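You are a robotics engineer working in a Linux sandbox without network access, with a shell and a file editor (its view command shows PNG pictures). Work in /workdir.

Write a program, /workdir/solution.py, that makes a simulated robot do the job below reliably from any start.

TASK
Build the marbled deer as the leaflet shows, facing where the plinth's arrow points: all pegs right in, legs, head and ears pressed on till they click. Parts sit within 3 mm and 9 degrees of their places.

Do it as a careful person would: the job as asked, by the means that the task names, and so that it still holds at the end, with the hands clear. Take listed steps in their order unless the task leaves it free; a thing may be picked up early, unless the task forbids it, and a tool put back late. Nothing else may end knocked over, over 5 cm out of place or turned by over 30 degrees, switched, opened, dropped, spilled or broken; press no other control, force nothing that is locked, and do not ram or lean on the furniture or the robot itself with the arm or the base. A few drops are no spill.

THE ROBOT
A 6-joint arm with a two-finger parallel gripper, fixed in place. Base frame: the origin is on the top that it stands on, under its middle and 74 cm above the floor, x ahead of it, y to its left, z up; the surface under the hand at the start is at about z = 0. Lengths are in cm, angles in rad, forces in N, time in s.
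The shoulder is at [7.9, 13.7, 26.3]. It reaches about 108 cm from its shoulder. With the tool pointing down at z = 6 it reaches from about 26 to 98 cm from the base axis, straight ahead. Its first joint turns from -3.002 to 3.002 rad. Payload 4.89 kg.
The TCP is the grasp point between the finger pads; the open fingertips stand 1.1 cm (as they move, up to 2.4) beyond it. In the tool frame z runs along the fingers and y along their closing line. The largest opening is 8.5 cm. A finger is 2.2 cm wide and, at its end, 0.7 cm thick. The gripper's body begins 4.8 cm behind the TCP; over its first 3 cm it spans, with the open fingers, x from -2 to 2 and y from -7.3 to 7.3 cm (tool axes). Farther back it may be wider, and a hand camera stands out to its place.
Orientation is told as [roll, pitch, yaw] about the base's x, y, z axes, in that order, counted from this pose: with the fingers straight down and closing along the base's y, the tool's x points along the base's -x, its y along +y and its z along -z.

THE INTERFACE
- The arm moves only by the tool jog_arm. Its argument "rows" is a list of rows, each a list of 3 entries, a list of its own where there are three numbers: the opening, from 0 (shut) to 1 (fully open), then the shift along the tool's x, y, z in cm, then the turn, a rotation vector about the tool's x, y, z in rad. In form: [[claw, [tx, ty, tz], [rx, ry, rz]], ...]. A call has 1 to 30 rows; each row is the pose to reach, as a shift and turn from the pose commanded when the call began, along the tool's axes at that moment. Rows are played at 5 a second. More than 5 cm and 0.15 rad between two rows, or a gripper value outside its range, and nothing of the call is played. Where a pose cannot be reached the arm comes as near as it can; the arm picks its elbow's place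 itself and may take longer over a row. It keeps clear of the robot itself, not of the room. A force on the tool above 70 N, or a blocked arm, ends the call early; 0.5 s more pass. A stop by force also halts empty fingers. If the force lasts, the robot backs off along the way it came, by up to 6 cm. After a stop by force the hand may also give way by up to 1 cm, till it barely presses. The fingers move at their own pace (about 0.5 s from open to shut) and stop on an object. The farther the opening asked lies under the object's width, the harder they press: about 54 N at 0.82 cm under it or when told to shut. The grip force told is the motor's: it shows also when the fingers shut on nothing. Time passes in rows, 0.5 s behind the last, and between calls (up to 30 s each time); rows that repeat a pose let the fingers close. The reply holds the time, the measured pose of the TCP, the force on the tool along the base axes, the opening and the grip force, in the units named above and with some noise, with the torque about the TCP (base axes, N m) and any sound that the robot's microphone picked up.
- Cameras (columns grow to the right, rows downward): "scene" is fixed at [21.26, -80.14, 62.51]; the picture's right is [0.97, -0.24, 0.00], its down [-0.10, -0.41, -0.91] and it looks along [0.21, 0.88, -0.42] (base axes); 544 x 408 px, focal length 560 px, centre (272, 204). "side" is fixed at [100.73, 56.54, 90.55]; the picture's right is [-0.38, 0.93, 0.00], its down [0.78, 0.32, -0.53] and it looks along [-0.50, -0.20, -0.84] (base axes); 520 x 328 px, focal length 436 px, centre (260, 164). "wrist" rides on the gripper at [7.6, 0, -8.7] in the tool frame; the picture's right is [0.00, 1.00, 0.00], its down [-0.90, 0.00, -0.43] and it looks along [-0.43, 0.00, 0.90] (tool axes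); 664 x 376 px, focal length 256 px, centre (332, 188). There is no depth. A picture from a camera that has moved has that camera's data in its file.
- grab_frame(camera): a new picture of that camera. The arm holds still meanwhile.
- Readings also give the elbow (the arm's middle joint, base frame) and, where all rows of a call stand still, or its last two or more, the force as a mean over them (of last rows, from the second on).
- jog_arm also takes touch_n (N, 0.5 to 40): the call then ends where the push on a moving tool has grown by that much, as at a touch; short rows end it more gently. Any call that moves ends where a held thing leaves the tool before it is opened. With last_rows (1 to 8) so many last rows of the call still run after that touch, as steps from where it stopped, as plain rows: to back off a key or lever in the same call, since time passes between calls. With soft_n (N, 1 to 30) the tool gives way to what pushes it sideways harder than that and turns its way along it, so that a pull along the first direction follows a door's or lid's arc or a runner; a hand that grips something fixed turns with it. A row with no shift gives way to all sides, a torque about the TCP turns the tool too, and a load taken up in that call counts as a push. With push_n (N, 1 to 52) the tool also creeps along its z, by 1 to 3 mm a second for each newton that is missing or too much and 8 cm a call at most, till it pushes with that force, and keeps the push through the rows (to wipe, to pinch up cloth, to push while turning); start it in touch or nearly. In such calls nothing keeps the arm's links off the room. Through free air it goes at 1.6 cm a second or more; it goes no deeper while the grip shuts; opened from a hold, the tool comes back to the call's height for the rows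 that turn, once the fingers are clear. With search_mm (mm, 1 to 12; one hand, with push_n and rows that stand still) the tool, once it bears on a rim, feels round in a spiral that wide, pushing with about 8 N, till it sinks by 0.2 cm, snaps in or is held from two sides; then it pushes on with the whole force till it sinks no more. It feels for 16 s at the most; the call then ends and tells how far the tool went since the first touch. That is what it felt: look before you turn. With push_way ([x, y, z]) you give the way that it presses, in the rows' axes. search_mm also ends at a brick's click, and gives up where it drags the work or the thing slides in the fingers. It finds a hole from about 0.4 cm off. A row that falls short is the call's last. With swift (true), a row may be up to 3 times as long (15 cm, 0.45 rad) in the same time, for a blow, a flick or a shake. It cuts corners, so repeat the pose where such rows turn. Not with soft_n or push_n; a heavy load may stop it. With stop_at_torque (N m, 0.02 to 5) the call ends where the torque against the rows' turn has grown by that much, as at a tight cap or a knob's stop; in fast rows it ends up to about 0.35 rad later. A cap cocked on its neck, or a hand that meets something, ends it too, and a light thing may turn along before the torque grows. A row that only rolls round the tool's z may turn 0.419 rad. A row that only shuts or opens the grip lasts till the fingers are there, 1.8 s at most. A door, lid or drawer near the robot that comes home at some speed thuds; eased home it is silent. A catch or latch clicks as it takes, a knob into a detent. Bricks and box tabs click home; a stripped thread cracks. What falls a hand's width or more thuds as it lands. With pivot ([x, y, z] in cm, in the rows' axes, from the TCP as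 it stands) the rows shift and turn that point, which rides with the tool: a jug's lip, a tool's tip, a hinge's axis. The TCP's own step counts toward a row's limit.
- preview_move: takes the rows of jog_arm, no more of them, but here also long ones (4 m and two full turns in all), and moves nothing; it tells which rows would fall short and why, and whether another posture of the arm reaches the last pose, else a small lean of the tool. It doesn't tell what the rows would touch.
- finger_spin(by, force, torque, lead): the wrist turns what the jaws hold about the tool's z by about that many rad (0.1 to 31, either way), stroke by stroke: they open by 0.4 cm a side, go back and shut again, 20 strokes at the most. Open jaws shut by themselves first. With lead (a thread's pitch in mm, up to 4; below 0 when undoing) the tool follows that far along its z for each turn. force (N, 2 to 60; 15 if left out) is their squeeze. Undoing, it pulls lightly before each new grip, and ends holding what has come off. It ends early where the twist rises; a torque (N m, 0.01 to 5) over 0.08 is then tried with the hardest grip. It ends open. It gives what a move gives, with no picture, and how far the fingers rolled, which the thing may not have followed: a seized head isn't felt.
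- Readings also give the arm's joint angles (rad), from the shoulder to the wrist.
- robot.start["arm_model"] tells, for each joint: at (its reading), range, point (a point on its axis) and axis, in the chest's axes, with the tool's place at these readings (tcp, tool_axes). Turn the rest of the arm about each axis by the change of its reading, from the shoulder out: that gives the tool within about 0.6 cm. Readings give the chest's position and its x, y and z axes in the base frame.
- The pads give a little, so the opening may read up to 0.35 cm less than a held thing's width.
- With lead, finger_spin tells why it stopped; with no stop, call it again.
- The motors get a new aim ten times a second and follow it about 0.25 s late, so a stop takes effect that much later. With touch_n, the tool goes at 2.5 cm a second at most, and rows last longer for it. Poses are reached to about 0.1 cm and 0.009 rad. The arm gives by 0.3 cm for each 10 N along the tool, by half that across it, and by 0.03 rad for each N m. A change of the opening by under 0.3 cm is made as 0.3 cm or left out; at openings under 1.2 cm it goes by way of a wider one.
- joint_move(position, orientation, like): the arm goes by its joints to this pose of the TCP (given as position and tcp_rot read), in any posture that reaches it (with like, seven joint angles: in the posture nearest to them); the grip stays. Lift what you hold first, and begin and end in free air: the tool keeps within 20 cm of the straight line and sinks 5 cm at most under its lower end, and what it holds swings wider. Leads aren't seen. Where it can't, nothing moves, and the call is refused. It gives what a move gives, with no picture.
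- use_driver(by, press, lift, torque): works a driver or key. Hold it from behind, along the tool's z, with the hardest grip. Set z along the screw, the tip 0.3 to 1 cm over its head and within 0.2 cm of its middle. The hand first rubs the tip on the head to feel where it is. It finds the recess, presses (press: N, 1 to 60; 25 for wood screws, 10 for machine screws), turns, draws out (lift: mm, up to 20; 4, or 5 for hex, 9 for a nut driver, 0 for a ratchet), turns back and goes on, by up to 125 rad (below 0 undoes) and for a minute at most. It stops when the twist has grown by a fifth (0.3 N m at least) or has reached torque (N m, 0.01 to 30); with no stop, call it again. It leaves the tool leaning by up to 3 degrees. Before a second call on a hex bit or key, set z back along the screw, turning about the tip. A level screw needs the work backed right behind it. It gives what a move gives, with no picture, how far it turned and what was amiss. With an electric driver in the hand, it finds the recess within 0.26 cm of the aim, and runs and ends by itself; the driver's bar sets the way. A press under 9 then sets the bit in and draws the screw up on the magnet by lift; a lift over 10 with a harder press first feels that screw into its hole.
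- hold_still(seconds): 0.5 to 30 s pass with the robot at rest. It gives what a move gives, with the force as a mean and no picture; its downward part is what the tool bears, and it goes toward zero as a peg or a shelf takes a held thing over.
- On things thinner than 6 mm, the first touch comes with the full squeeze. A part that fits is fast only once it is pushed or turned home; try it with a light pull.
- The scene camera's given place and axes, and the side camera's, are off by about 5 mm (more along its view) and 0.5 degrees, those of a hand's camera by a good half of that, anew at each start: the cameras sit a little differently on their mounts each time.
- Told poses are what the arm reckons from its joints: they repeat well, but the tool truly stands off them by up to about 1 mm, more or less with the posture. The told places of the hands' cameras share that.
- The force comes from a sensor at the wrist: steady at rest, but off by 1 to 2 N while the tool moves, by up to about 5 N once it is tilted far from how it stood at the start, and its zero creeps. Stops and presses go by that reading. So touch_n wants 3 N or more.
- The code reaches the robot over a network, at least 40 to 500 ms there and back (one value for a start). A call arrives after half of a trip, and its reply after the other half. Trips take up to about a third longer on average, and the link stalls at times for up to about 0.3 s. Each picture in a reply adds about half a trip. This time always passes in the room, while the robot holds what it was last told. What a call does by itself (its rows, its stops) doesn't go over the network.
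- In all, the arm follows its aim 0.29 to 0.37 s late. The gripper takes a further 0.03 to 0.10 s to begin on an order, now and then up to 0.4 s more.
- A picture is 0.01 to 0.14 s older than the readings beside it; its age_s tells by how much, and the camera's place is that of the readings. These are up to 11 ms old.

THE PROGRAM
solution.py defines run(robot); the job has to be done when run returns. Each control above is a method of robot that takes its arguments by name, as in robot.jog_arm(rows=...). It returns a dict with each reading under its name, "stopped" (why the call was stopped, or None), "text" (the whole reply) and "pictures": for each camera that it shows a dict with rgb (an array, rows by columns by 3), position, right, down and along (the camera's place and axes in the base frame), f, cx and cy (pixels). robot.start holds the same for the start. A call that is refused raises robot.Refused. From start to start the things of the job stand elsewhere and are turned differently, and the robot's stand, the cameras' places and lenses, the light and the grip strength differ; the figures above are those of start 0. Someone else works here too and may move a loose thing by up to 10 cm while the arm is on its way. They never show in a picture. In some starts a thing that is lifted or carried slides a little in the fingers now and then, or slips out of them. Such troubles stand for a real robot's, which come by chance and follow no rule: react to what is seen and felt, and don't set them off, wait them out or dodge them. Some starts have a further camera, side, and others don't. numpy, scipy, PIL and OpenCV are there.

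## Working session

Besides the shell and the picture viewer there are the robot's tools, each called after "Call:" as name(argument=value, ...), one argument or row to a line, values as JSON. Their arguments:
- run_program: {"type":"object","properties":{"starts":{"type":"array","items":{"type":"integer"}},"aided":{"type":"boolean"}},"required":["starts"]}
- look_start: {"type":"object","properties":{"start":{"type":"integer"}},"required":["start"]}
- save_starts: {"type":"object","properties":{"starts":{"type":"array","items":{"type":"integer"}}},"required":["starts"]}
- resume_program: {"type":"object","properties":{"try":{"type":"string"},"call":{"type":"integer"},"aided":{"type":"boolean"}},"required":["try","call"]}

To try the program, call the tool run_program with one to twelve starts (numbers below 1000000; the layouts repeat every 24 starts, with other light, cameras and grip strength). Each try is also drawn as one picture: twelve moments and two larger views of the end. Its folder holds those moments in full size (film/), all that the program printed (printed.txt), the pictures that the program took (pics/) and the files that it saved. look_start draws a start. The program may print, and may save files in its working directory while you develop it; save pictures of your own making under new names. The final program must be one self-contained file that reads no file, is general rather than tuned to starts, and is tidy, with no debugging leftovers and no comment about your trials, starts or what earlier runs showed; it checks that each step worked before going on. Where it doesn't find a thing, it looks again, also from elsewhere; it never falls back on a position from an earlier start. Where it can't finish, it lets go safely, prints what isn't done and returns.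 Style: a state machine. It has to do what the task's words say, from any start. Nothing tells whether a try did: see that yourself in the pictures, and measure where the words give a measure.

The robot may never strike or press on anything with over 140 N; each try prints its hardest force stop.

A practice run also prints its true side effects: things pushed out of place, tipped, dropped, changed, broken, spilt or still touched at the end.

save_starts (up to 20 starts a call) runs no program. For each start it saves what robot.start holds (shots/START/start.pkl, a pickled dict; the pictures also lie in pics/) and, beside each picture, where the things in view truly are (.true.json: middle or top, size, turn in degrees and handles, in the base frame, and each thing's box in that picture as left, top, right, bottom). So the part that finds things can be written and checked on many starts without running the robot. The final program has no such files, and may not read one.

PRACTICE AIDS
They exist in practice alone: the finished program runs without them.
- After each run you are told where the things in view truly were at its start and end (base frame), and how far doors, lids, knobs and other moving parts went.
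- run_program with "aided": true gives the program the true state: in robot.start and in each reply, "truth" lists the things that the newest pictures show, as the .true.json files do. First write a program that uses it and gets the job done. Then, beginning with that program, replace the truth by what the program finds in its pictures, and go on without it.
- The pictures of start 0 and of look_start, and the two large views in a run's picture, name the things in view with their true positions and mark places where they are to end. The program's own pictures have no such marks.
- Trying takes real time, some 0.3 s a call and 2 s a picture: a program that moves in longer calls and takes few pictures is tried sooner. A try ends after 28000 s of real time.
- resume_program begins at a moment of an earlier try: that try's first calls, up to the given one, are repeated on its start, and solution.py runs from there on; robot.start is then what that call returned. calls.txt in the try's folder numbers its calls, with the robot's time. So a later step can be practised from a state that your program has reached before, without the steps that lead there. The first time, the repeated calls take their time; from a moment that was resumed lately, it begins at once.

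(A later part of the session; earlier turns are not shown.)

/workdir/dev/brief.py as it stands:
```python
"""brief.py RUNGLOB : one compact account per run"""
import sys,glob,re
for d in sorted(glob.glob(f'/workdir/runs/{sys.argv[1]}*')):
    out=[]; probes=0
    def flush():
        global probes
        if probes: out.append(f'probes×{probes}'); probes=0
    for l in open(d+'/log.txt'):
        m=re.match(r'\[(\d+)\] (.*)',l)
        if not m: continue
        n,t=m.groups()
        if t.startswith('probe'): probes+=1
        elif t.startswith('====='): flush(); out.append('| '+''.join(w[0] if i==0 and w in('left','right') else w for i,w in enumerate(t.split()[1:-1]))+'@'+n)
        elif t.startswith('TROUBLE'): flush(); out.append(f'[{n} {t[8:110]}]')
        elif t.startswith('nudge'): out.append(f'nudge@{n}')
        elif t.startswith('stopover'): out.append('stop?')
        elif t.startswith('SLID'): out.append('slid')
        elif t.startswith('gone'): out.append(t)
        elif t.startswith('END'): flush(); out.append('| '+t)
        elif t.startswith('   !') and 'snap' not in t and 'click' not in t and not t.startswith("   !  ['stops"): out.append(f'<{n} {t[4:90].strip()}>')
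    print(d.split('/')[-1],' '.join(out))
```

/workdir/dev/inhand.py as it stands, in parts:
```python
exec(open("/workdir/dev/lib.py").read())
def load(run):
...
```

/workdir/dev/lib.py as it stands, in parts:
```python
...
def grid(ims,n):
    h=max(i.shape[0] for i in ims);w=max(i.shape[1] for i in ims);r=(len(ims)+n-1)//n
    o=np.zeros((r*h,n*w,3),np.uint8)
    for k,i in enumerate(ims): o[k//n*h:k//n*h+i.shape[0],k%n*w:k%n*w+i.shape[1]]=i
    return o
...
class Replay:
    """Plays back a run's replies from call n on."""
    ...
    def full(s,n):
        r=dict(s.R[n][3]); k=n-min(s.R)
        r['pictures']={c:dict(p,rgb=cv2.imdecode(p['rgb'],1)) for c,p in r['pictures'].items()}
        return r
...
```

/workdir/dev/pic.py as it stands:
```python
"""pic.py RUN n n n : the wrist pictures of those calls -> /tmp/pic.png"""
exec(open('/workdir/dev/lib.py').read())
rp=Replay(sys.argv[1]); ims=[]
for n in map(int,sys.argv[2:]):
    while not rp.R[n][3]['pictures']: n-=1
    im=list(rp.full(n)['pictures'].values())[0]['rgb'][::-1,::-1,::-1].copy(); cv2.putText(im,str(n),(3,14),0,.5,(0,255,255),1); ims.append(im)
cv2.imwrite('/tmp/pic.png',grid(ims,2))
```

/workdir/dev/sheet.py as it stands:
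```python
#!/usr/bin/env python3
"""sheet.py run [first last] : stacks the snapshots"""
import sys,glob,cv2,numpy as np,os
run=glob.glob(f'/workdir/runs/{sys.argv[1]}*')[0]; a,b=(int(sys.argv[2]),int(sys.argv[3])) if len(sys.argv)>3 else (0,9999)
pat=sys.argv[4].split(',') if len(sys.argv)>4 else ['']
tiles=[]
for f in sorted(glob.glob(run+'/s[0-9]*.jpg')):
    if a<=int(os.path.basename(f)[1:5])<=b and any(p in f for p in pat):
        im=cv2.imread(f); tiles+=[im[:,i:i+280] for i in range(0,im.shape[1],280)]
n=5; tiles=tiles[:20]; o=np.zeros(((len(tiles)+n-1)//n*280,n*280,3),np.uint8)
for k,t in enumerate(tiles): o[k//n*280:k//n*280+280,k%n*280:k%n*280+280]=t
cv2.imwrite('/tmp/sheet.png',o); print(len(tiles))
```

```bash
cd /workdir; python3 dev/brief.py 028 ; awk '{n=substr($1,2,length($1)-2)+0} n>=433' runs/028_start136/log.txt | cut -c1-200 | head -120
```

```text
028_start134 | lleg@87 | rleg@123 slid [151 aim the leg sits so in the fingers that they would be in the way] gone arm stop? slid | body@262 | larm@308 | rarm@346 | tail@383 | collar@423 | head@462 | lear@519 stop? <537 stopped in row 3: the force on the tool passed its limit at 70 N (the readings a ['st> [537 pick a move was cut short: stopped in row 3: the force on the tool passed its limit at 70 N (the readi] stop? <576 stopped in row 9: the force on the tool changed by as much as was asked; the com ['st> <596 stopped in row 20: the force on the tool changed by as much as was asked; the co ['st> | rear@606 slid <642 stopped in row 21: the force on the tool changed by as much as was asked; the co ['st> | lantler@651 slid <679 stopped in row 22: the force on the tool changed by as much as was asked; the co ['st> | rantler@687 <716 stopped in row 22: the force on the tool changed by as much as was asked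; the co ['st> | muzzle@724 | END 1954 {'right leg': 1, 'left ear': 1} []
028_start135 | rearEARLY@83 | lleg@131 | rleg@174 stop? | body@238 | larm@281 | rarm@320 | tail@360 | collar@400 | head@445 | lear@514 stop? slid <559 stopped in row 6: the held thing left the tool; the commanded pose is now the me []> [560 pick the fingers did not close on the left ear as they should] gone left ear stop? slid probes×2 | rear@645 | lantler@690 slid | rantler@728 | muzzle@765 | END 2204 {'left ear': 1} []
028_start136 | rearEARLY@91 | collarEARLY@125 [135 examine the collar can't be made out where it was] | lleg@149 | rleg@190 | body@232 | larm@274 | rarm@312 | tail@351 | collar@390 | head@433 | lear@495 stop? <528 stopped in row 3: the held thing left the tool; the commanded pose is now the me []> [528 insert the part slipped out of the fingers] [569 examine the right ear can't be made out where it was] [609 examine the left ear can't be made out where it was] [650 examine the left ear can't be made out where it was] [705 examine the left ear can't be made out where it was] [732 examine the left ear can't be made out where it was] [774 examine the left ear can't be made out where it was] | END 1908 {'collar': 1, 'left ear': 7} []
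028_start137 | lleg@84 stop? | rleg@147 stop? | body@221 slid | larm@265 | rarm@302 | tail@340 | collar@380 | head@419 | lear@480 stop? <508 stopped in row 1: the held thing left the tool; the commanded pose is now the me ['he> [508 aim the part slipped out of the fingers] [535 examine the right ear can't be made out where it was] stop? stop? stop? stop? <659 stopped in row 10: the held thing left the tool; the commanded pose is now the m ['he> [659 aim the part slipped out of the fingers] stop? stop? | rear@752 stop? | lantler@793 | rantler@830 slid | muzzle@867 | END 2258 {'left ear': 3} []
028_start138 | lleg@105 stop? | rleg@171 [174 examine the leg is no longer where it was] stop? | body@261 | larm@308 | rarm@344 | tail@384 | collar@422 | head@463 | lear@523 stop? probes×3 | rear@588 stop? | lantler@631 | rantler@670 | muzzle@712 stop? | END 2006 {'right leg': 1} []
028_start139 | learEARLY@89 nudge@98 | lleg@111 slid | rleg@163 stop? slid slid | body@237 | larm@276 | rarm@312 | tail@351 | collar@392 | head@432 | lear@493 stop? <511 stopped in row 4: the held thing left the tool; the commanded pose is now the me []> [511 pick the part slipped out of the fingers] stop? | rear@601 stop? | lantler@674 slid | rantler@709 | muzzle@744 [754 pick the muzzle is no longer where it was] gone muzzle | END 2095 {'left ear': 1, 'muzzle': 1} []
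028_start140 | learEARLY@87 nudge@97 | lleg@112 <130 stopped in row 15: the held thing left the tool; the commanded pose is now the m []> [130 aim the part slipped out of the fingers] | rlegEARLY@148 | lleg@180 | rleg@224 <245 stopped in row 11: the held thing left the tool; the commanded pose is now the m []> [245 aim the part slipped out of the fingers] stop? | body@309 slid | larm@358 <376 stopped in row 7: the held thing left the tool; the commanded pose is now the me []> [376 aim the part slipped out of the fingers] gone antler | rarm@450 stop? | tail@531 [558 aim the tail can't be made out in the fingers] slid probes×1 | collar@637 | head@680 | lear@743 stop? probes×2 | rear@804 slid [863 check the right ear is not in its place] stop? slid stop? <954 stopped in row 2: the held thing left the tool; the commanded pose is now the me ['he> [954 aim the part slipped out of the fingers] | lantler@1029 | rantler@1066 | muzzle@1104 stop? | END 2891 {'left leg': 1, 'right leg': 1, 'left arm': 1, 'tail': 1, 'right ear': 2} []
028_start141 | lleg@109 stop? slid | rleg@177 | body@224 | larm@273 | rarm@310 | tail@360 | collar@405 | head@450 | lear@516 stop? | rear@559 | lantler@598 | rantler@635 | muzzle@672 | END 2063 {} []
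028_start142 | rearEARLY@113 slid | lleg@146 slid | rleg@191 stop? | body@260 | larm@304 | rarm@343 | tail@380 | collar@423 | head@465 | lear@525 stop? | rear@567 | lantler@610 | rantler@647 | muzzle@684 | END 1877 {} []
028_start143 | lleg@96 | rleg@230 slid | body@366 slid | larm@410 | rarm@448 stop? [462 pick the fingers met something on their way round the arm] stop? [492 pick the fingers met something on their way round the arm] stop? stop? <610 ['heard: thud']> [622 check the right arm is not in its place] stop? | tail@706 slid <728 stopped in row 8: the held thing left the tool; the commanded pose is now the me []> [728 aim the part slipped out of the fingers] stop? stop? slid | collar@862 | head@901 | lear@964 slid probes×2 | rear@1022 <1041 stopped in row 12: the held thing left the tool; the commanded pose is now the m ['he> [1041 aim the part slipped out of the fingers] stop? [1077 pick the fingers did not close on the right ear as they should] stop? | lantler@1168 slid | rantler@1211 slid | muzzle@1252 <1292 ['heard: thud']> [1305 check the muzzle is not in its place] stop? <1417 ['heard: thud']> [1430 check the muzzle is not in its place] stop? stop? slid <1549 ['heard: thud']> [1562 check the muzzle is not in its place] slid <1629 ['heard: thud']> [1642 check the muzzle is not in its place] stop? [1684 pick there is no way to the muzzle] stop? slid stop? slid <1825 ['heard: thud']> [1838 check the muzzle is not in its place] stop? <1881 stopped in row 14: the held thing left the tool; the commanded pose is now the m ['he> [1881 set_down the part slipped out of the fingers] | END 3939 {'right arm': 3, 'tail': 1, 'right ear': 2, 'muzzle': 7} ['left leg', 'right leg']
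[433] CHECK collar 0.973 227.0 [ 0.042 -0.055 -0.164 -0.009 -0.002  0.003] deer 0.876
[433] ===== head  1117
[439] inspect head 0.813 [ 0.   -0.    1.    0.05] [('head', 0.8, 1.0)]
[442] inspect head 0.801 [ 0.   -0.    1.    0.03] [('head', 0.79, 1.0)]
[447] inspect head 0.781 [ 0.   -0.    1.    0.01] [('head', 0.74, 1.0)]
[450] inspect head 0.794 [0.   0.   1.   0.01] [('head', 0.76, 1.0)]
[453] grasp 0.0 width 5.82 line [0. 1. 0.] along [ 0.  0. -1.] lean 0.002
[454] before grip 0.861 394.0 [-0.004 -0.017  0.018]
[458] gripped -0.18
[460] in hand 0.841 0.841 -0.0 [ 0.01 -0.01  0.01 -0.    0.   -0.  ] [ 0.01 -0.    0.02 -0.    0.   -0.  ]
[467] in hand 0.808 0.812 0.005 [ 0.01  0.    0.01 -0.01  0.   -0.  ] [ 0.01  0.    0.01 -0.01  0.01 -0.  ]
[467] deer 0.88 904.0 [ 0.064  0.036 -0.013 -0.003 -0.001  0.005]
[471] in hand 0.799 0.804 0.003 [ 0.01 -0.    0.01 -0.    0.   -0.  ] [ 0.01 -0.    0.02 -0.    0.01 -0.  ]
[471] deer 0.893 1204.0 [ 0.064  0.036 -0.032 -0.003 -0.002  0.005]
[476] touch 4 1.208 [ 0.156 -0.228  1.61 ]
[479] touch 7 1.138 [-0.281 -0.011  2.67 ]
[482] touch 10 0.548 [ 0.442 -0.51   0.811]
[485] touch 13 0.538 [ 0.106 -0.105  0.73 ]
[487] push 20 0.458
[488]    !  ['heard: snap']
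[488] push 30 -0.042
[495] CHECK head 0.772 699.0 [ 0.003  0.004  0.022  0.005 -0.004  0.01 ] deer 0.927
[495] ===== left ear  1270
[502] inspect left ear 0.926 [-0.18  0.98  0.07  0.6 ] [('right ear', 0.61, -0.2)]
[502]    next to block 0.935 325.0 [ 0.    0.01 -0.04 -0.01 -0.   -0.  ]
[502] stopover 5.608 6.357 [-0.18  0.98  0.07  0.73]
[504] grasp 5.6 width 2.099 line [-0.7 -0.1  0.7] along [-0.3 -0.9 -0.4] lean 0.597
[505] before grip 0.977 68.0 [ 0.058 -0.002  0.057]
[509] touched down -0.075
[512] gripped -0.099
[514] in hand 0.759 0.858 0.083 [-0.05 -0.01 -0.03 -0.    0.01  0.  ] [-0.09  0.   -0.02 -0.01  0.01  0.02]
[521] in hand 0.708 0.761 0.04 [-0.05  0.01 -0.03  0.01  0.01  0.01] [-0.08  0.02 -0.02  0.01  0.01  0.02]
[521] deer 0.841 566.0 [ 0.066  0.116 -0.037 -0.001  0.002  0.002]
[524] in hand 0.548 0.611 0.054 [-0.04  0.   -0.02  0.01  0.01  0.  ] [-0.07  0.02 -0.02  0.01  0.02  0.02]
[524] deer 0.843 685.0 [ 0.056  0.115 -0.054 -0.     0.003  0.002]
[528]    ! stopped in row 3: the held thing left the tool; the commanded pose is now the me []
[528] TROUBLE insert the part slipped out of the fingers
[551] spot blue [ 30. -25.   2.] [('right ear', 0.45, -0.5), ('right ear', 0.44, -0.3)]
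[558] spot blue [  0. -34.   1.] [('right ear', 0.12, 0.1), ('left ear', 0.11, -0.0)]
[564] inspect left ear 0.326 [-0.14  0.98  0.11  0.61] [('left ear', 0.29, 0.6)]
[569] inspect right ear 0.287 [0.81 0.18 0.55 1.13] [('right ear', 0.26, 0.6)]
[569] TROUBLE examine the right ear can't be made out where it was
[585] spot blue [ 29. -24.   2.] [('left ear', 0.54, -0.1), ('left ear', 0.53, -0.0)]
[589] spot blue [33.  0.  2.] [('left ear', 0.24, 0.2), ('right ear', 0.22, -0.0)]
[595] inspect right ear 0.41 [0.78 0.2  0.59 1.17] [('left ear', 0.41, -0.3)]
[601] inspect right ear 0.341 [0.78 0.21 0.59 1.14] [('left ear', 0.33, -0.3)]
[606] inspect right ear 0.315 [0.78 0.22 0.59 1.14] [('left ear', 0.29, -0.3)]
[609] inspect right ear 0.329 [0.77 0.24 0.59 1.13] [('left ear', 0.29, -0.2)]
[609] TROUBLE examine the left ear can't be made out where it was
[625] spot blue [ 29. -24.   2.] [('left ear', 0.55, -0.1), ('left ear', 0.54, -0.1)]
[631] spot blue [33. -0.  2.] [('right ear', 0.19, -0.1), ('left ear', 0.18, 0.4)]
[631] spot blue [24.  9.  1.] [('right ear', 0.1, -0.1), ('left ear', 0.09, 0.1)]
[637] inspect right ear 0.394 [0.78 0.17 0.61 1.13] [('right ear', 0.39, 0.2)]
[642] inspect right ear 0.373 [-0.1   0.97  0.22  1.22] [('right ear', 0.34, 0.6)]
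[647] inspect right ear 0.3 [0.75 0.23 0.61 1.06] [('right ear', 0.3, 0.2)]
[650] inspect right ear 0.315 [0.76 0.21 0.61 1.06] [('right ear', 0.3, 0.3)]
[650] TROUBLE examine the left ear can't be made out where it was
[679] plinth anew 0.716 [ 0.255  0.055 -0.004 -0.004 -0.     0.029]
[689] spot blue [ 29. -25.   2.] [('left ear', 0.53, -0.3), ('left ear', 0.52, -0.4)]
[695] inspect right ear 0.346 [0.82 0.18 0.54 1.29] [('left ear', 0.33, -0.4)]
[698] inspect left ear 0.337 [ 0.64  0.53 -0.56  1.64] [('right ear', 0.28, 0.5)]
[702] inspect left ear 0.326 [ 0.65  0.51 -0.57  1.61] [('right ear', 0.29, 0.5)]
[705] inspect left ear 0.304 [ 0.68  0.45 -0.58  1.58] [('right ear', 0.27, 0.5)]
[705] TROUBLE examine the left ear can't be made out where it was
[721] spot blue [ 29. -24.   2.] [('left ear', 0.52, -0.1), ('left ear', 0.5, 0.3)]
[727] inspect right ear 0.343 [0.82 0.33 0.46 1.22] [('right ear', 0.34, 0.0)]
[732] inspect right ear 0.295 [0.82 0.33 0.47 1.2 ] [('right ear', 0.29, 0.5)]
[732] TROUBLE examine the left ear can't be made out where it was
[748] spot blue [ 29. -24.   2.] [('left ear', 0.54, 0.3), ('left ear', 0.53, 0.3)]
[755] spot blue [32. -0.  2.] [('left ear', 0.21, -0.1), ('right ear', 0.18, -0.1)]
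[755] spot blue [24.  9.  1.] [('right ear', 0.11, -0.1), ('left ear', 0.09, 0.0)]
[755] no way False
[755] no way False
[755] no way False
[755] no way False
[755] no way False
[755] no way False
[755] no way False
[755] no way False
[763] inspect left ear 0.384 [0.07 0.99 0.12 1.64] [('left ear', 0.33, -0.2)]
[766] inspect left ear 0.325 [ 0.13  0.97 -0.18  1.8 ] [('right ear', 0.29, 0.0)]
[771] inspect left ear 0.311 [ 0.15  0.98 -0.16  1.75] [('right ear', 0.28, 0.0)]
[774] inspect left ear 0.315 [ 0.16  0.98 -0.14  1.68] [('right ear', 0.26, 0.6)]
[774] TROUBLE examine the left ear can't be made out where it was
[776] END 1908 {'collar': 1, 'left ear': 7} []
```

View /workdir/runs/028_start136/film.png

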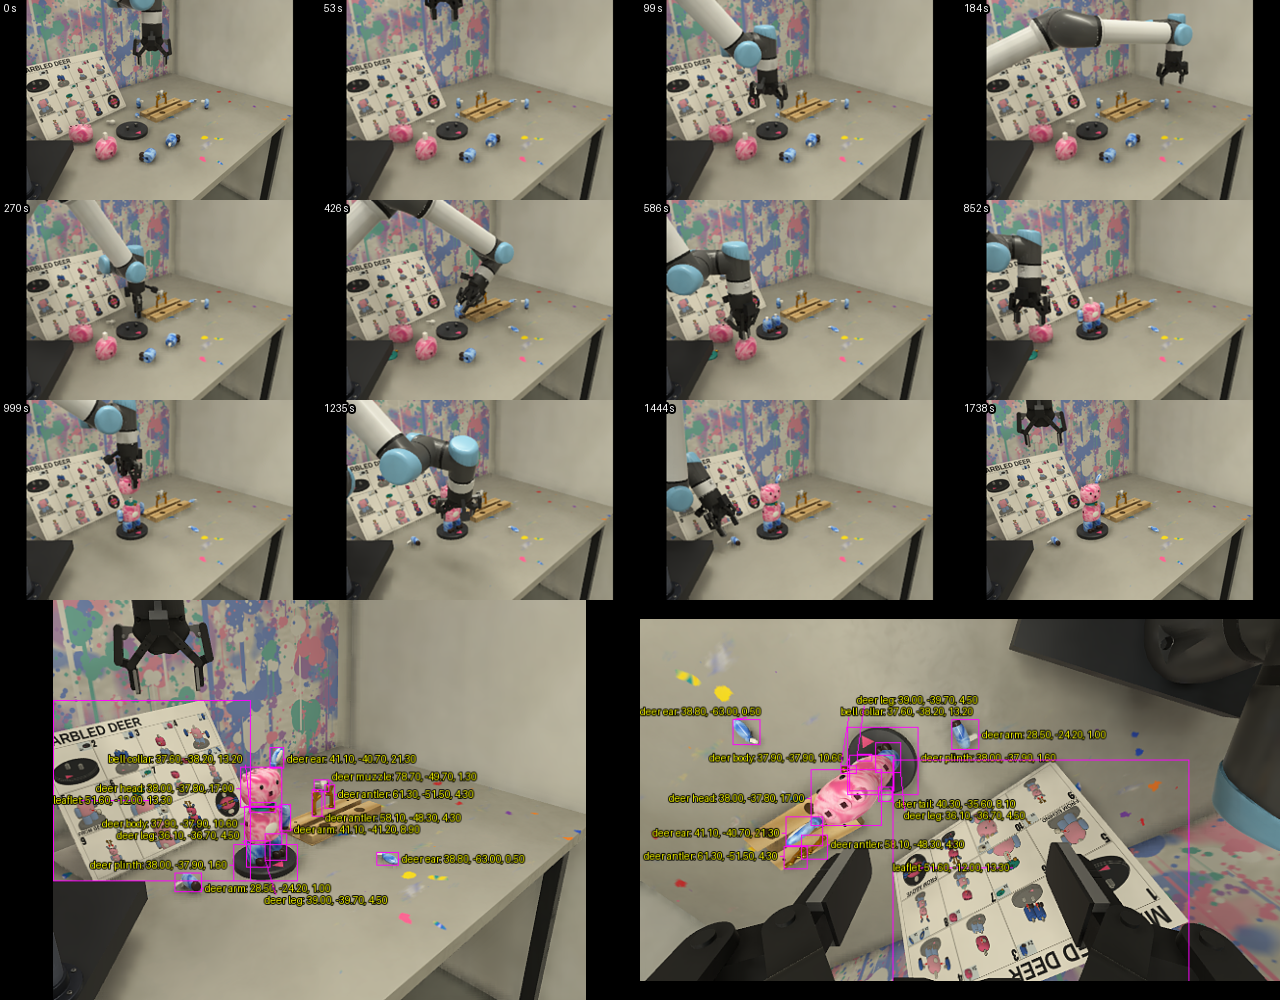

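```bash
cd /workdir; awk '$1+0>=486 && $1+0<=545' runs/028_start136/calls.log | cut -c1-230 | head -70; python3 dev/pic.py 028_start136 495 499 502 505 514 521 524 535
```

```text
(no output)
```

View /tmp/pic.png

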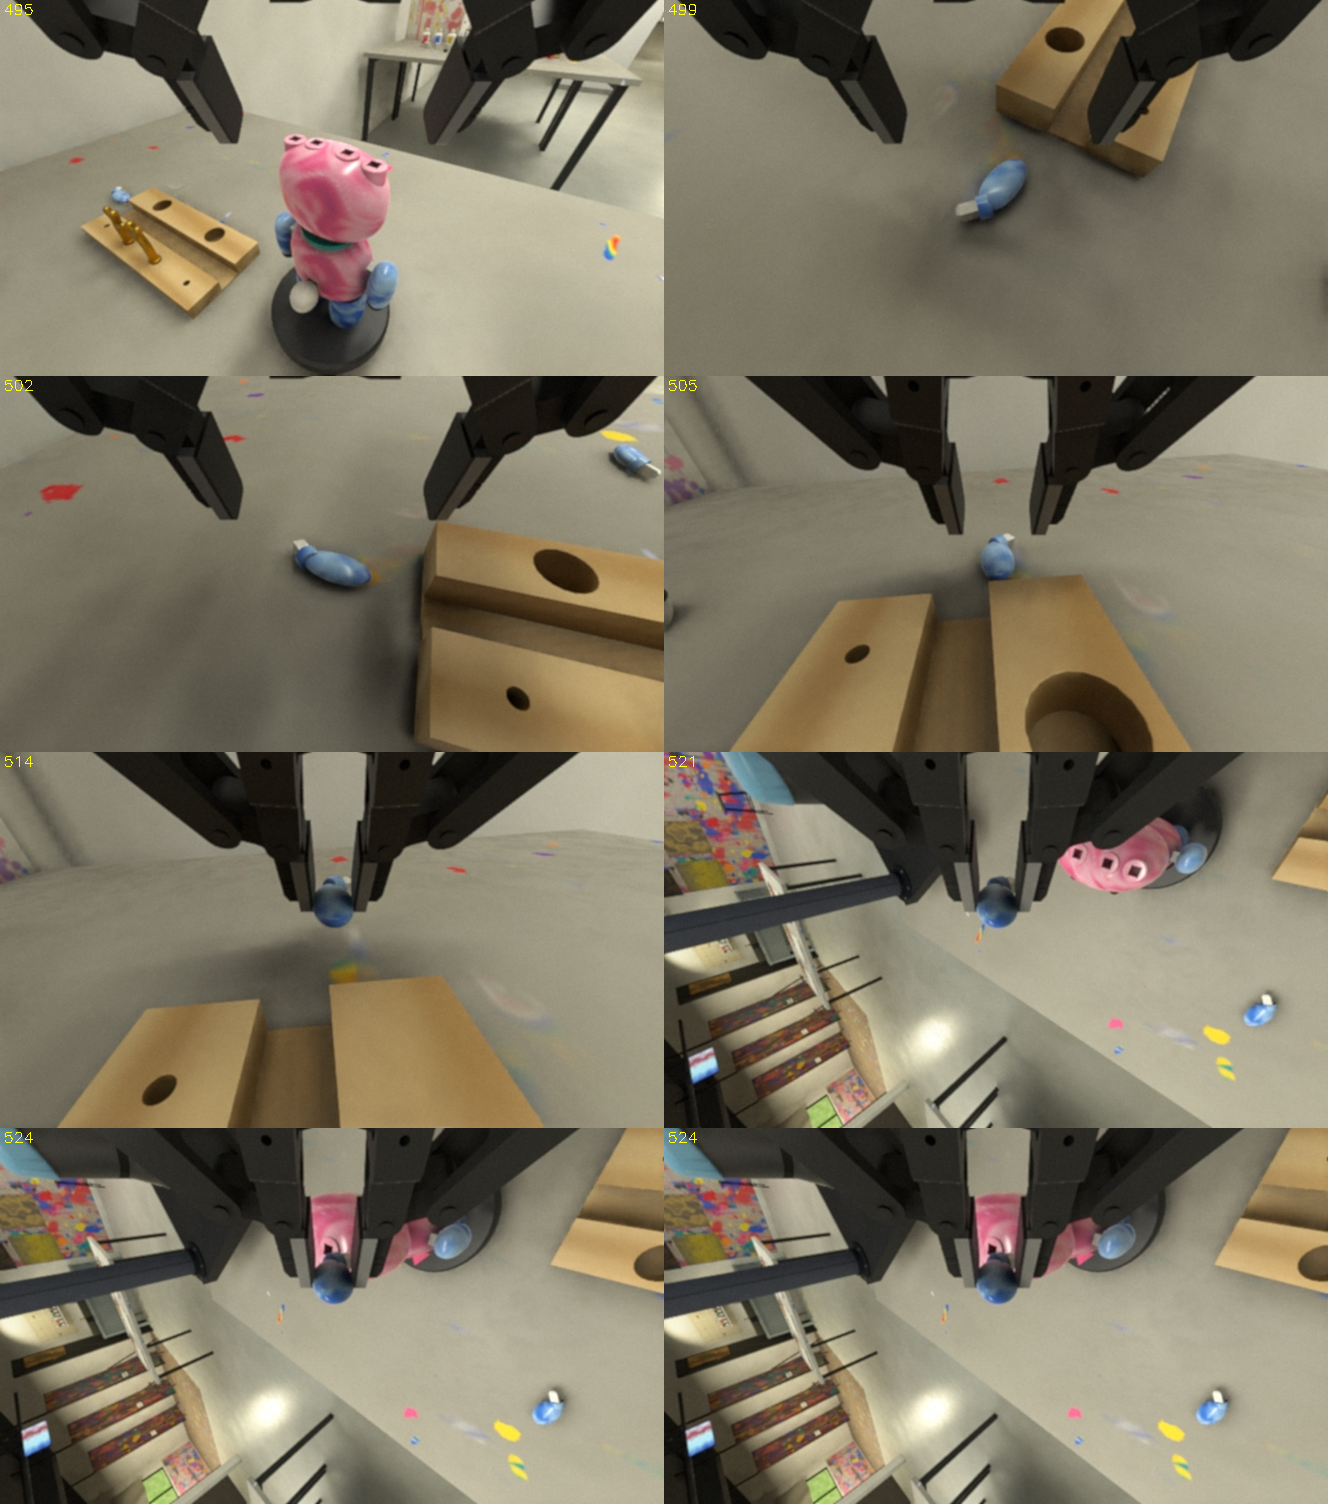

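```bash
cd /workdir; head -3 runs/028_start136/calls.log | cut -c1-300; sed -n 494,546p runs/028_start136/calls.log | cut -c1-250; python3 dev/pic.py 028_start136 519 537 540 543 546 551; ls runs/028_start136/film
```

```text
[1] t=8.2 jog_arm 10 {'touch_n': 6} p=[42.5, -46.25, 45.46] F=[0.1, -0.2, 0.0] M=[0.02, 0.01, -0.02] w=8.53 g=0.0  
[2] t=9.8 jog_arm 2  p=[42.53, -46.22, 45.52] F=[0.04, -0.09, -0.29] M=[0.01, 0.03, -0.02] w=2.52 g=0.0  
[4] t=11.8 jog_arm 2  p=[42.53, -46.22, 45.52] F=[-0.03, -0.01, -0.37] M=[-0.03, -0.02, -0.02] w=8.48 g=0.1  
00_0s.png
01_53s.png
02_99s.png
03_184s.png
04_270s.png
05_426s.png
06_586s.png
07_852s.png
08_999s.png
09_1235s.png
10_1444s.png
11_1738s.png
```

View /tmp/pic.png

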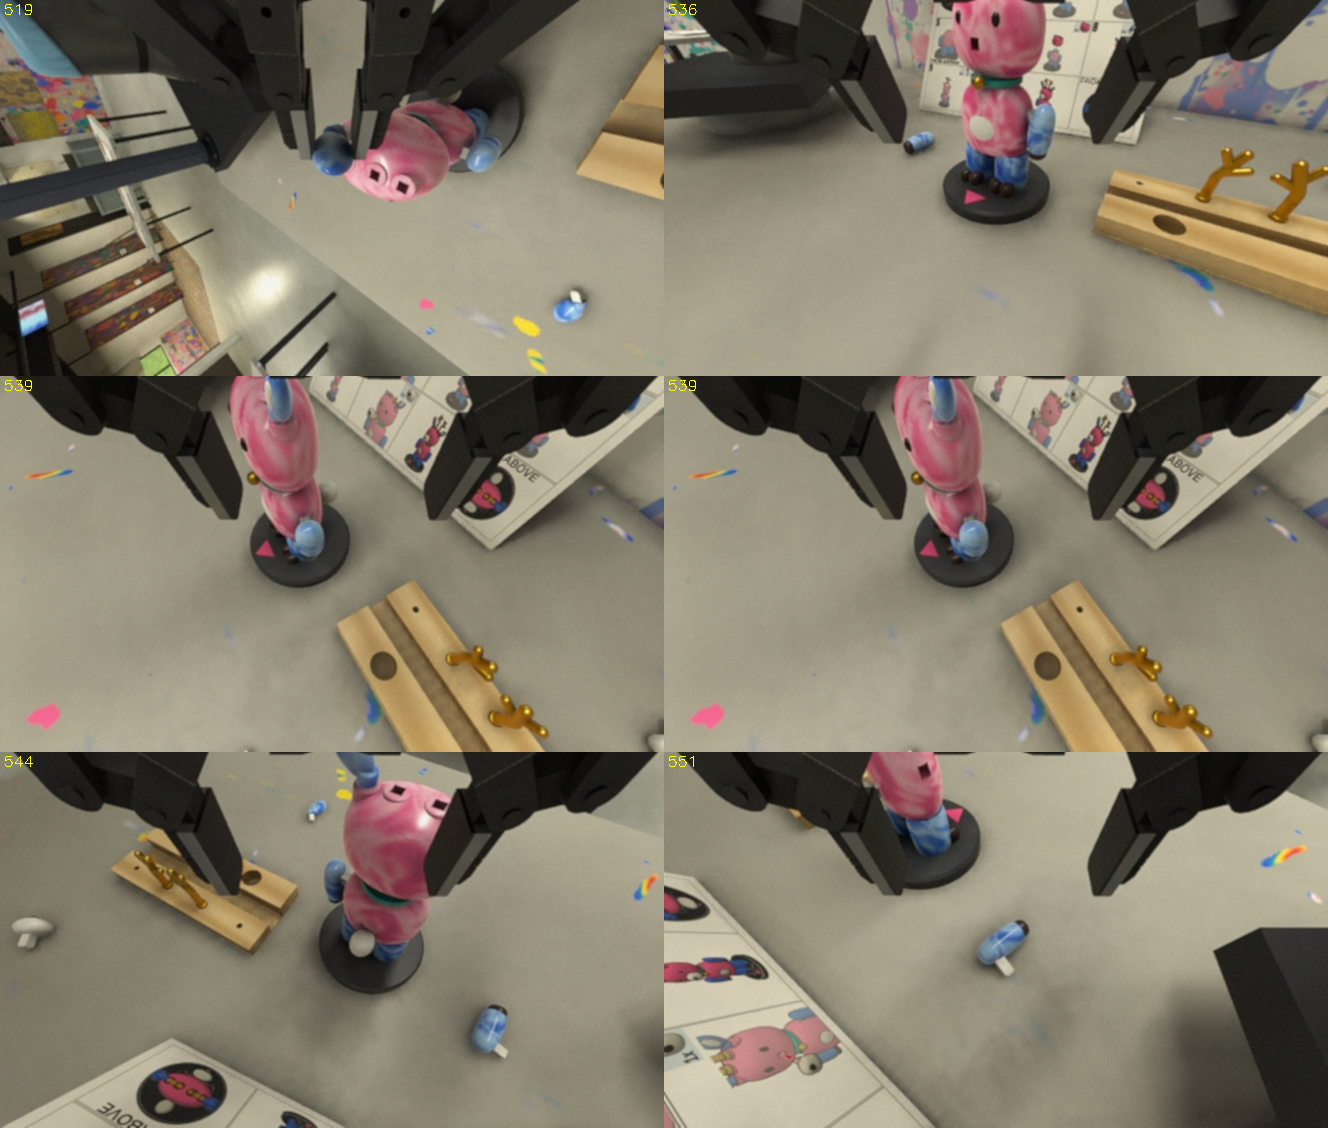

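```bash
cd /workdir; awk '{n=substr($1,2,length($1)-2)+0} n>=476 && n<=536' runs/028_start136/calls.log | cut -c1-220; awk '{n=substr($1,2,length($1)-2)+0} n>=274 && n<=351' runs/028_start136/log.txt | grep -E "CHECK|touch|====" | cut -c1-200
cat > /tmp/z.py <<'E'
exec(open('/workdir/dev/lib.py').read())
rp=Replay('028_start136'); ims=[]
for n in (433,467,471,492,495,519,521,524):
    while not rp.R[n][3]['pictures']: n-=1
    im=list(rp.full(n)['pictures'].values())[0]['rgb'][::-1,::-1,::-1].copy()
    im=cv2.resize(im[0:376,200:576],None,fx=1,fy=1); cv2.putText(im,str(n),(3,14),0,.5,(0,255,255),1); ims.append(im)
cv2.imwrite('/tmp/pic.png',grid(ims,4))
E
python3 /tmp/z.py
```

```text
[476] t=1020.8 jog_arm 3  p=[37.77, -37.7, 19.01] F=[0.79, -0.86, 0.93] M=[0.12, 0.11, 0.01] w=5.64 g=55.2  
[477] t=1021.9 jog_arm 1  p=[37.77, -37.7, 19.01] F=[1.0, -0.9, 0.9] M=[0.13, 0.15, 0.02] w=5.64 g=55.2  
[478] t=1024.1 jog_arm 19 {'touch_n': 7} p=[37.78, -37.68, 18.94] F=[0.6, -0.2, 2.0] M=[0.13, 0.12, 0.01] w=5.64 g=55.1 stopped in row 8: the force on the tool changed by as much a 
[479] t=1025.5 jog_arm 3  p=[37.78, -37.68, 18.94] F=[0.66, -0.39, 1.99] M=[0.14, 0.14, 0.01] w=5.64 g=55.4  
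[480] t=1026.6 jog_arm 1  p=[37.78, -37.63, 18.97] F=[0.8, -1.8, 0.9] M=[0.06, 0.08, 0.0] w=5.64 g=55.2  
[481] t=1030.3 jog_arm 18 {'touch_n': 10} p=[37.78, -37.68, 18.35] F=[1.1, -1.5, 0.6] M=[0.11, 0.17, 0.0] w=5.64 g=55.7 stopped in row 15: the force on the tool changed by as much  
[482] t=1031.7 jog_arm 3  p=[37.78, -37.68, 18.35] F=[0.77, -1.26, 0.13] M=[0.13, 0.17, 0.0] w=5.64 g=55.3  
[483] t=1032.7 jog_arm 1  p=[37.78, -37.68, 18.35] F=[0.6, -1.2, 0.1] M=[0.13, 0.13, 0.01] w=5.64 g=54.7  
[484] t=1035.1 jog_arm 10 {'touch_n': 13} p=[37.79, -37.7, 18.34] F=[0.9, -0.8, 0.2] M=[0.13, 0.13, 0.01] w=5.64 g=55.2 stopped in row 8: the force on the tool changed by as much a 
[485] t=1036.5 jog_arm 3  p=[37.78, -37.7, 18.34] F=[0.85, -0.74, 0.05] M=[0.13, 0.13, 0.0] w=5.64 g=54.7  
[486] t=1037.5 jog_arm 1  p=[37.78, -37.7, 18.34] F=[0.83, -0.72, 0.0] M=[0.14, 0.12, 0.01] w=5.64 g=55.2  
[487] t=1041.0 jog_arm 13 {'push_n': 20, 'push_way': [-0.0, 0.01, 1.0]} p=[37.81, -37.69, 18.26] F=[-0.81, 1.58, 18.09] M=[0.18, 0.25, 0.01] w=5.64 g=55.6  
[488] t=1044.5 jog_arm 13 {'push_n': 30, 'push_way': [0.0, 0.01, 1.0]} p=[37.83, -37.72, 17.76] F=[-1.93, 3.44, 26.56] M=[0.35, 0.21, 0.02] w=5.64 g=55.6  ['heard: snap']
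[489] t=1047.3 jog_arm 6  p=[37.82, -37.73, 17.75] F=[0.89, -0.94, -0.5] M=[0.11, 0.16, 0.0] w=6.64 g=0.1  
[490] t=1048.5 jog_arm 2  p=[37.82, -37.73, 17.75] F=[0.97, -0.98, -0.73] M=[0.13, 0.13, 0.0] w=6.64 g=0.1  
[491] t=1050.7 jog_arm 7  p=[37.81, -37.6, 20.5] F=[0.4, -1.1, -0.7] M=[0.15, 0.06, -0.01] w=6.64 g=0.0  
[494] t=1055.4 jog_arm 16  p=[38.94, -33.09, 24.41] F=[1.2, -1.9, 0.1] M=[0.22, 0.15, -0.14] w=8.53 g=0.1  
[497] t=1061.0 jog_arm 18  p=[52.91, -50.32, 27.37] F=[0.8, -0.9, -0.5] M=[0.11, 0.13, -0.01] w=8.53 g=0.1  
[498] t=1064.4 jog_arm 13  p=[67.0, -65.55, 5.45] F=[0.9, -0.8, -0.4] M=[0.1, 0.13, 0.0] w=8.53 g=0.0  
[501] t=1069.4 jog_arm 17  p=[68.05, -65.88, 5.59] F=[0.7, -1.2, 0.0] M=[0.13, 0.1, -0.07] w=8.53 g=0.2  
[504] t=1090.7 jog_arm 19  p=[65.79, -63.44, 5.79] F=[2.3, -2.4, 0.3] M=[0.27, 0.29, 0.06] w=3.32 g=0.0  
[506] t=1092.1 jog_arm 1  p=[65.79, -63.43, 5.79] F=[2.4, -2.3, 0.5] M=[0.28, 0.32, 0.06] w=3.32 g=0.1  
[507] t=1093.1 jog_arm 1  p=[65.71, -63.43, 5.89] F=[2.1, -2.1, 0.3] M=[0.24, 0.26, 0.04] w=3.32 g=0.1  
[508] t=1097.2 jog_arm 16 {'touch_n': 6} p=[67.41, -64.92, 2.82] F=[2.2, -2.1, 0.4] M=[0.25, 0.29, 0.04] w=3.32 g=0.0  
[509] t=1099.2 jog_arm 6 {'touch_n': 3} p=[67.4, -64.93, 2.63] F=[2.6, -2.1, 2.9] M=[0.21, 0.32, 0.02] w=3.32 g=0.1  
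[510] t=1100.2 jog_arm 1  p=[67.4, -64.93, 2.63] F=[2.7, -2.3, 3.0] M=[0.22, 0.33, 0.03] w=3.32 g=0.1  
[511] t=1103.1 jog_arm 7  p=[67.36, -64.94, 2.68] F=[1.64, -2.68, 3.66] M=[0.23, 0.36, 0.0] w=2.0 g=56.4  
[512] t=1104.3 jog_arm 2  p=[67.38, -64.94, 2.68] F=[0.69, -2.43, 3.94] M=[0.23, 0.33, 0.02] w=2.0 g=57.1  
[513] t=1106.3 jog_arm 6  p=[67.35, -64.82, 5.46] F=[1.7, -2.2, 0.0] M=[0.23, 0.2, 0.04] w=2.0 g=56.8  
[516] t=1112.6 jog_arm 22  p=[50.08, -47.61, 23.38] F=[0.8, -1.5, -0.4] M=[0.2, 0.09, 0.0] w=2.0 g=56.6  
[517] t=1117.6 jog_arm 21  p=[42.42, -39.69, 25.54] F=[-0.5, -1.8, 1.3] M=[0.1, -0.14, -0.19] w=2.0 g=56.6  
[518] t=1119.5 jog_arm 4  p=[42.23, -35.3, 25.25] F=[-0.2, -2.1, 1.2] M=[0.11, -0.12, -0.25] w=2.0 g=56.6  
[520] t=1122.1 jog_arm 7  p=[39.2, -37.08, 32.17] F=[-0.3, -2.1, 1.0] M=[0.1, -0.09, -0.27] w=2.0 g=57.4  
[522] t=1125.3 jog_arm 5  p=[42.58, -39.67, 25.46] F=[-0.3, -1.7, 1.4] M=[0.09, -0.13, -0.21] w=2.0 g=56.9  
[523] t=1126.5 jog_arm 2  p=[42.58, -39.68, 23.96] F=[-0.4, -1.8, 1.2] M=[0.07, -0.11, -0.19] w=2.0 g=56.5  
[525] t=1129.2 jog_arm 1  p=[42.57, -39.67, 23.81] F=[-0.3, -1.8, 1.4] M=[0.09, -0.13, -0.2] w=2.0 g=56.5  
[526] t=1130.6 jog_arm 3  p=[42.56, -39.67, 23.82] F=[-0.25, -1.77, 1.46] M=[0.08, -0.12, -0.2] w=2.0 g=56.4  
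[527] t=1135.2 jog_arm 22 {'touch_n': 4} p=[42.58, -39.7, 22.58] F=[-0.7, -2.0, 2.4] M=[0.1, -0.12, -0.21] w=2.0 g=56.8 stopped in row 19: the force on the tool changed by as much  
[528] t=1136.5 jog_arm 3  p=[42.6, -39.69, 22.57] F=[-0.49, -2.03, 2.0] M=[0.12, -0.14, -0.24] w=1.12 g=0.0 stopped in row 3: the held thing left the tool; the commande 
[529] t=1138.6 jog_arm 6  p=[42.59, -39.69, 22.55] F=[-0.47, -2.06, 1.55] M=[0.1, -0.12, -0.24] w=2.88 g=0.1  
[530] t=1139.8 jog_arm 2  p=[42.59, -39.69, 22.55] F=[-0.54, -2.11, 1.54] M=[0.12, -0.14, -0.23] w=2.88 g=0.0  
[531] t=1142.0 jog_arm 7  p=[45.85, -38.14, 24.32] F=[-0.9, -2.0, 1.1] M=[0.08, -0.12, -0.22] w=2.88 g=0.0  
[533] t=1145.5 jog_arm 12  p=[45.87, -38.18, 24.34] F=[0.7, -1.3, -0.3] M=[0.17, 0.1, -0.01] w=8.53 g=0.0  
[535] t=1149.0 jog_arm 11  p=[33.91, -52.36, 15.08] F=[0.0, -0.6, -0.3] M=[0.08, 0.0, 0.06] w=8.53 g=0.1  
[274] CHECK body 0.886 421.0 [-0.042 -0.031  0.037 -0.002  0.004 -0.007] deer 0.959
[274] ===== left arm  872
[304] touch 3.5 0.083 [ 0.286 -0.036  0.09 ]
[312] CHECK left arm 0.807 124.0 [-0.057  0.139 -0.148  0.009  0.047 -0.014] deer 0.924
[312] ===== right arm  933
[344] touch 3.5 -0.048 [ 0.343 -0.384 -0.083]
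[351] CHECK right arm 0.827 175.0 [-0.162 -0.086 -0.132 -0.009  0.081 -0.013] deer 0.912
[351] ===== tail  992
```

View /tmp/pic.png

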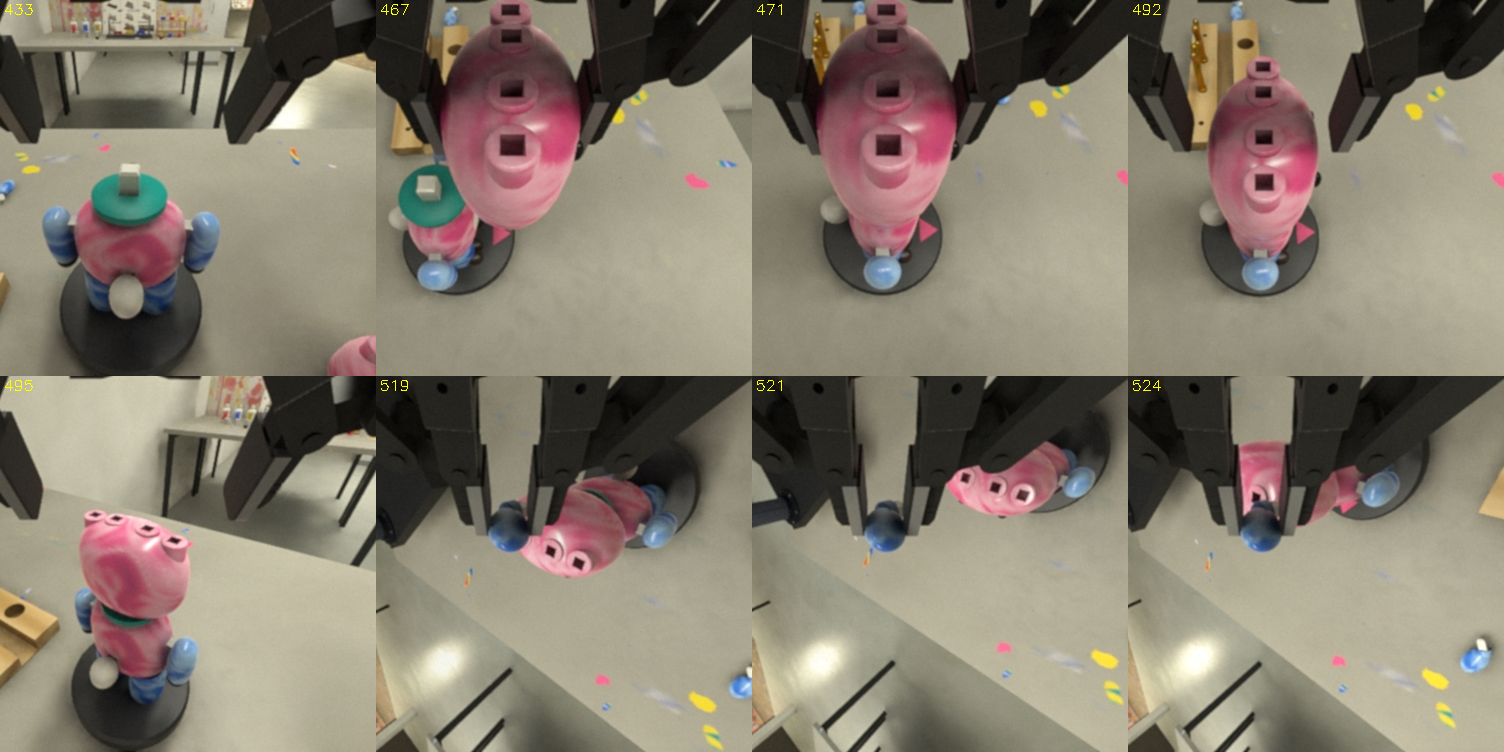

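```bash
cd /workdir; r() { awk -v a=$2 -v b=$3 '{n=substr($1,2,length($1)-2)+0} n>=a && n<=b' runs/$1/${4:-log.txt} | cut -c1-${5:-170}; }; r 028_start143 585 622; echo; r 028_start143 1252 1305; echo; r 028_start143 1385 1430; echo; r 028_start143 1520 1562; echo;  r 028_start143 1280 1293 calls.log 200
```

```text
[591] in hand 0.963 0.957 -0.009 [-0.05 -0.   -0.03 -0.   -0.    0.01] [-0.09 -0.    0.01 -0.    0.    0.01]
[591] deer 0.941 97.0 [-0.05   0.053 -0.032 -0.    -0.     0.001]
[595] in hand 0.911 0.947 0.032 [-0.04  0.   -0.03 -0.01 -0.    0.01] [-0.1  -0.    0.01 -0.   -0.    0.01]
[595] deer 0.981 183.0 [-0.156  0.061 -0.004  0.     0.002  0.   ]
[600] touch 3.5 1.364 [ 0.445 -0.218  1.331]
[603] touch 5 1.19 [ 1.758 -0.363  1.451]
[606] touch 6.5 0.197 [2.413 0.234 2.338]
[609] touch 8 -0.086 [ 6.673 -0.063  3.228]
[610]    !  ['heard: thud']
[616] CHECK right arm 0.259 191.0 [-0.066 -0.128  0.13  -0.049  0.046  0.002] deer 0.833
[619] CHECK right arm 0.188 267.0 [-0.091 -0.138  0.1   -0.05   0.049  0.007] deer 0.784
[622] CHECK right arm 0.142 372.0 [-0.137 -0.152  0.078 -0.047  0.062  0.005] deer 0.758
[622] TROUBLE check the right arm is not in its place

[1252] CHECK right antler 0.866 233.0 [ 0.057  0.023 -0.003  0.003  0.001  0.005] deer 0.849
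[1252] ===== muzzle  2754
[1258] inspect muzzle 0.818 [0.   0.   1.   0.01] [('muzzle', 0.75, -1.0)]
[1261] grasp 1.0 width 3.639 line [1. 0. 0.] along [ 0.   0.3 -0.9] lean 0.353
[1262] before grip 0.999 102.0 [ 0.01  -0.054 -0.001]
[1266] touched down -0.018
[1269] gripped -0.069
[1271] in hand 0.941 0.965 0.009 [-0.02 -0.01 -0.01 -0.   -0.01 -0.01] [-0.04 -0.02  0.01  0.   -0.05 -0.  ]
[1278] in hand 0.904 0.909 -0.006 [-0.03 -0.01 -0.01 -0.01 -0.01 -0.01] [-0.02 -0.01 -0.02 -0.   -0.08 -0.01]
[1278] deer 0.739 2347.0 [-0.161  0.084 -0.009 -0.002  0.002 -0.007]
[1281] in hand 0.944 0.939 -0.016 [-0.03 -0.02 -0.01 -0.   -0.01 -0.  ] [-0.05 -0.02  0.02  0.   -0.05 -0.  ]
[1281] deer 0.745 3461.0 [-0.168  0.091  0.    -0.001  0.002 -0.008]
[1285] touch 3.5 1.1 [-0.13  -0.556  2.422]
[1288] touch 5 0.528 [ 0.692 -1.495  3.939]
[1291] touch 6.5 -0.134 [ 0.084 -1.894  5.214]
[1292]    !  ['heard: thud']
[1299] CHECK muzzle 0.151 149.0 [-0.002 -0.04  -0.07  -0.013  0.005  0.051] deer 0.763
[1302] CHECK muzzle 0.103 244.0 [-0.002  0.004  0.     0.017  0.01   0.035] deer 0.757
[1305] CHECK muzzle 0.097 286.0 [ 0.007 -0.07   0.004 -0.03   0.     0.033] deer 0.793
[1305] TROUBLE check the muzzle is not in its place

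[1386] grasp 1.0 width 3.639 line [-1. -0. -0.] along [ 0.   0.3 -0.9] lean 0.354
[1387] before grip 0.906 101.0 [ 0.    -0.    -0.001]
[1391] touched down -0.024
[1394] gripped -0.069
[1396] in hand 0.861 0.868 -0.009 [-0.05 -0.   -0.03  0.    0.01  0.  ] [-0.09 -0.01  0.01  0.    0.01  0.01]
[1403] in hand 0.839 0.871 0.016 [-0.04  0.   -0.03  0.    0.01 -0.01] [-0.1  -0.01  0.02  0.    0.01  0.  ]
[1403] deer 0.855 842.0 [-0.157  0.065  0.046  0.001  0.     0.001]
[1406] in hand 0.827 0.876 0.038 [-0.04 -0.01 -0.03  0.    0.01  0.  ] [-0.07 -0.01 -0.01  0.01  0.01  0.  ]
[1406] deer 0.855 1319.0 [-0.164  0.064  0.051  0.     0.     0.002]
[1410] touch 3.5 1.116 [-0.366 -0.413  1.575]
[1413] touch 5 0.459 [ 0.006 -1.124  3.825]
[1416] touch 6.5 -0.162 [ 0.124 -2.04   5.018]
[1417]    !  ['heard: thud']
[1423] CHECK muzzle 0.063 166.0 [-0.013  0.089 -0.021  0.054  0.007  0.009] deer 0.84
[1427] CHECK muzzle 0.074 240.0 [ 0.015  0.113 -0.111  0.023  0.013 -0.007] deer 0.844
[1430] CHECK muzzle 0.079 286.0 [-0.003 -0.006 -0.033  0.001  0.017 -0.051] deer 0.833
[1430] TROUBLE check the muzzle is not in its place

[1523] touched down -0.035
[1526] gripped -0.069
[1528] in hand 0.814 0.847 0.017 [-0.06 -0.   -0.04  0.    0.    0.  ] [-0.12 -0.01  0.01  0.    0.01  0.  ]
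[1535] in hand 0.416 0.872 0.422 [-0.03  0.01 -0.03 -0.01 -0.01  0.03] [-0.19 -0.   -0.12  0.01  0.02 -0.05]
[1535] SLID
[1535] deer 0.864 982.0 [-0.154  0.074  0.059  0.001  0.001  0.001]
[1538] in hand 0.875 0.875 -0.002 [ 0.01  0.    0.    0.01 -0.   -0.01] [ 0.01  0.   -0.    0.01 -0.   -0.02]
[1538] deer 0.856 1454.0 [-0.154  0.066  0.07  -0.     0.001  0.002]
[1542] touch 3.5 0.936 [-0.883 -1.018  2.46 ]
[1545] touch 5 0.274 [-0.386 -1.941  4.376]
[1548] touch 6.5 -0.14 [-0.115 -2.072  4.357]
[1549]    !  ['heard: thud']
[1555] CHECK muzzle 0.069 165.0 [-0.116  0.039 -0.004  0.045  0.003  0.012] deer 0.84
[1559] CHECK muzzle 0.089 242.0 [-0.05   0.091 -0.117  0.028  0.024  0.034] deer 0.84
[1562] CHECK muzzle 0.081 286.0 [-0.068 -0.009 -0.074  0.028  0.001 -0.015] deer 0.834
[1562] TROUBLE check the muzzle is not in its place

[1280] t=2612.8 jog_arm 2  p=[8.01, 59.05, 17.49] F=[1.8, -1.2, -0.8] M=[0.16, 0.22, 0.05] w=3.57 g=45.5  
[1282] t=2614.8 jog_arm 1  p=[8.16, 59.07, 17.51] F=[1.8, 0.0, -1.1] M=[0.02, 0.2, -0.02] w=3.57 g=45.4  
[1283] t=2616.1 jog_arm 3  p=[8.2, 59.09, 17.5] F=[1.53, -0.68, -0.82] M=[0.09, 0.2, 0.02] w=3.57 g=45.4  
[1284] t=2619.4 jog_arm 27 {'touch_n': 3.5} p=[8.96, 59.1, 17.59] F=[1.2, -0.7, 1.6] M=[0.11, 0.2, 0.03] w=3.57 g=45.9 stopped in row 13: the force on the tool changed by as much  
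[1285] t=2620.8 jog_arm 3  p=[8.95, 59.09, 17.58] F=[0.96, -0.57, 1.6] M=[0.1, 0.16, 0.03] w=3.57 g=45.7  
[1286] t=2621.8 jog_arm 1  p=[8.95, 59.09, 17.58] F=[0.9, -0.5, 1.6] M=[0.08, 0.19, 0.01] w=3.57 g=45.3  
[1287] t=2624.6 jog_arm 17 {'touch_n': 5} p=[9.58, 59.16, 17.76] F=[0.7, -1.2, 1.9] M=[0.12, 0.17, 0.01] w=3.57 g=46.1 stopped in row 11: the force on the tool changed by as much  
[1288] t=2626.0 jog_arm 3  p=[9.52, 59.14, 17.68] F=[0.07, -1.44, 3.12] M=[0.15, 0.11, 0.03] w=3.57 g=45.5  
[1289] t=2627.0 jog_arm 1  p=[9.52, 59.08, 17.68] F=[0.7, -1.0, 2.4] M=[0.2, 0.22, 0.08] w=3.57 g=45.6  
[1290] t=2629.6 jog_arm 9 {'touch_n': 6.5} p=[10.17, 59.18, 17.86] F=[-0.5, -0.6, 4.8] M=[0.02, 0.1, -0.02] w=3.57 g=45.5  
[1291] t=2631.0 jog_arm 3  p=[10.18, 59.18, 17.85] F=[-0.37, -0.85, 4.39] M=[0.05, 0.07, 0.0] w=3.57 g=46.0  
[1292] t=2634.0 jog_arm 6  p=[10.16, 59.17, 17.84] F=[1.43, -0.44, -0.91] M=[0.05, 0.18, 0.01] w=4.41 g=0.1  ['heard: thud']
[1293] t=2635.2 jog_arm 2  p=[10.16, 59.17, 17.84] F=[1.6, -0.42, -0.97] M=[0.06, 0.16, 0.01] w=4.41 g=0.1  
```

```bash
cd /workdir; python3 dev/sheet.py 028_start143 1270 1430 inhand,seat,check
```

```text
20
```

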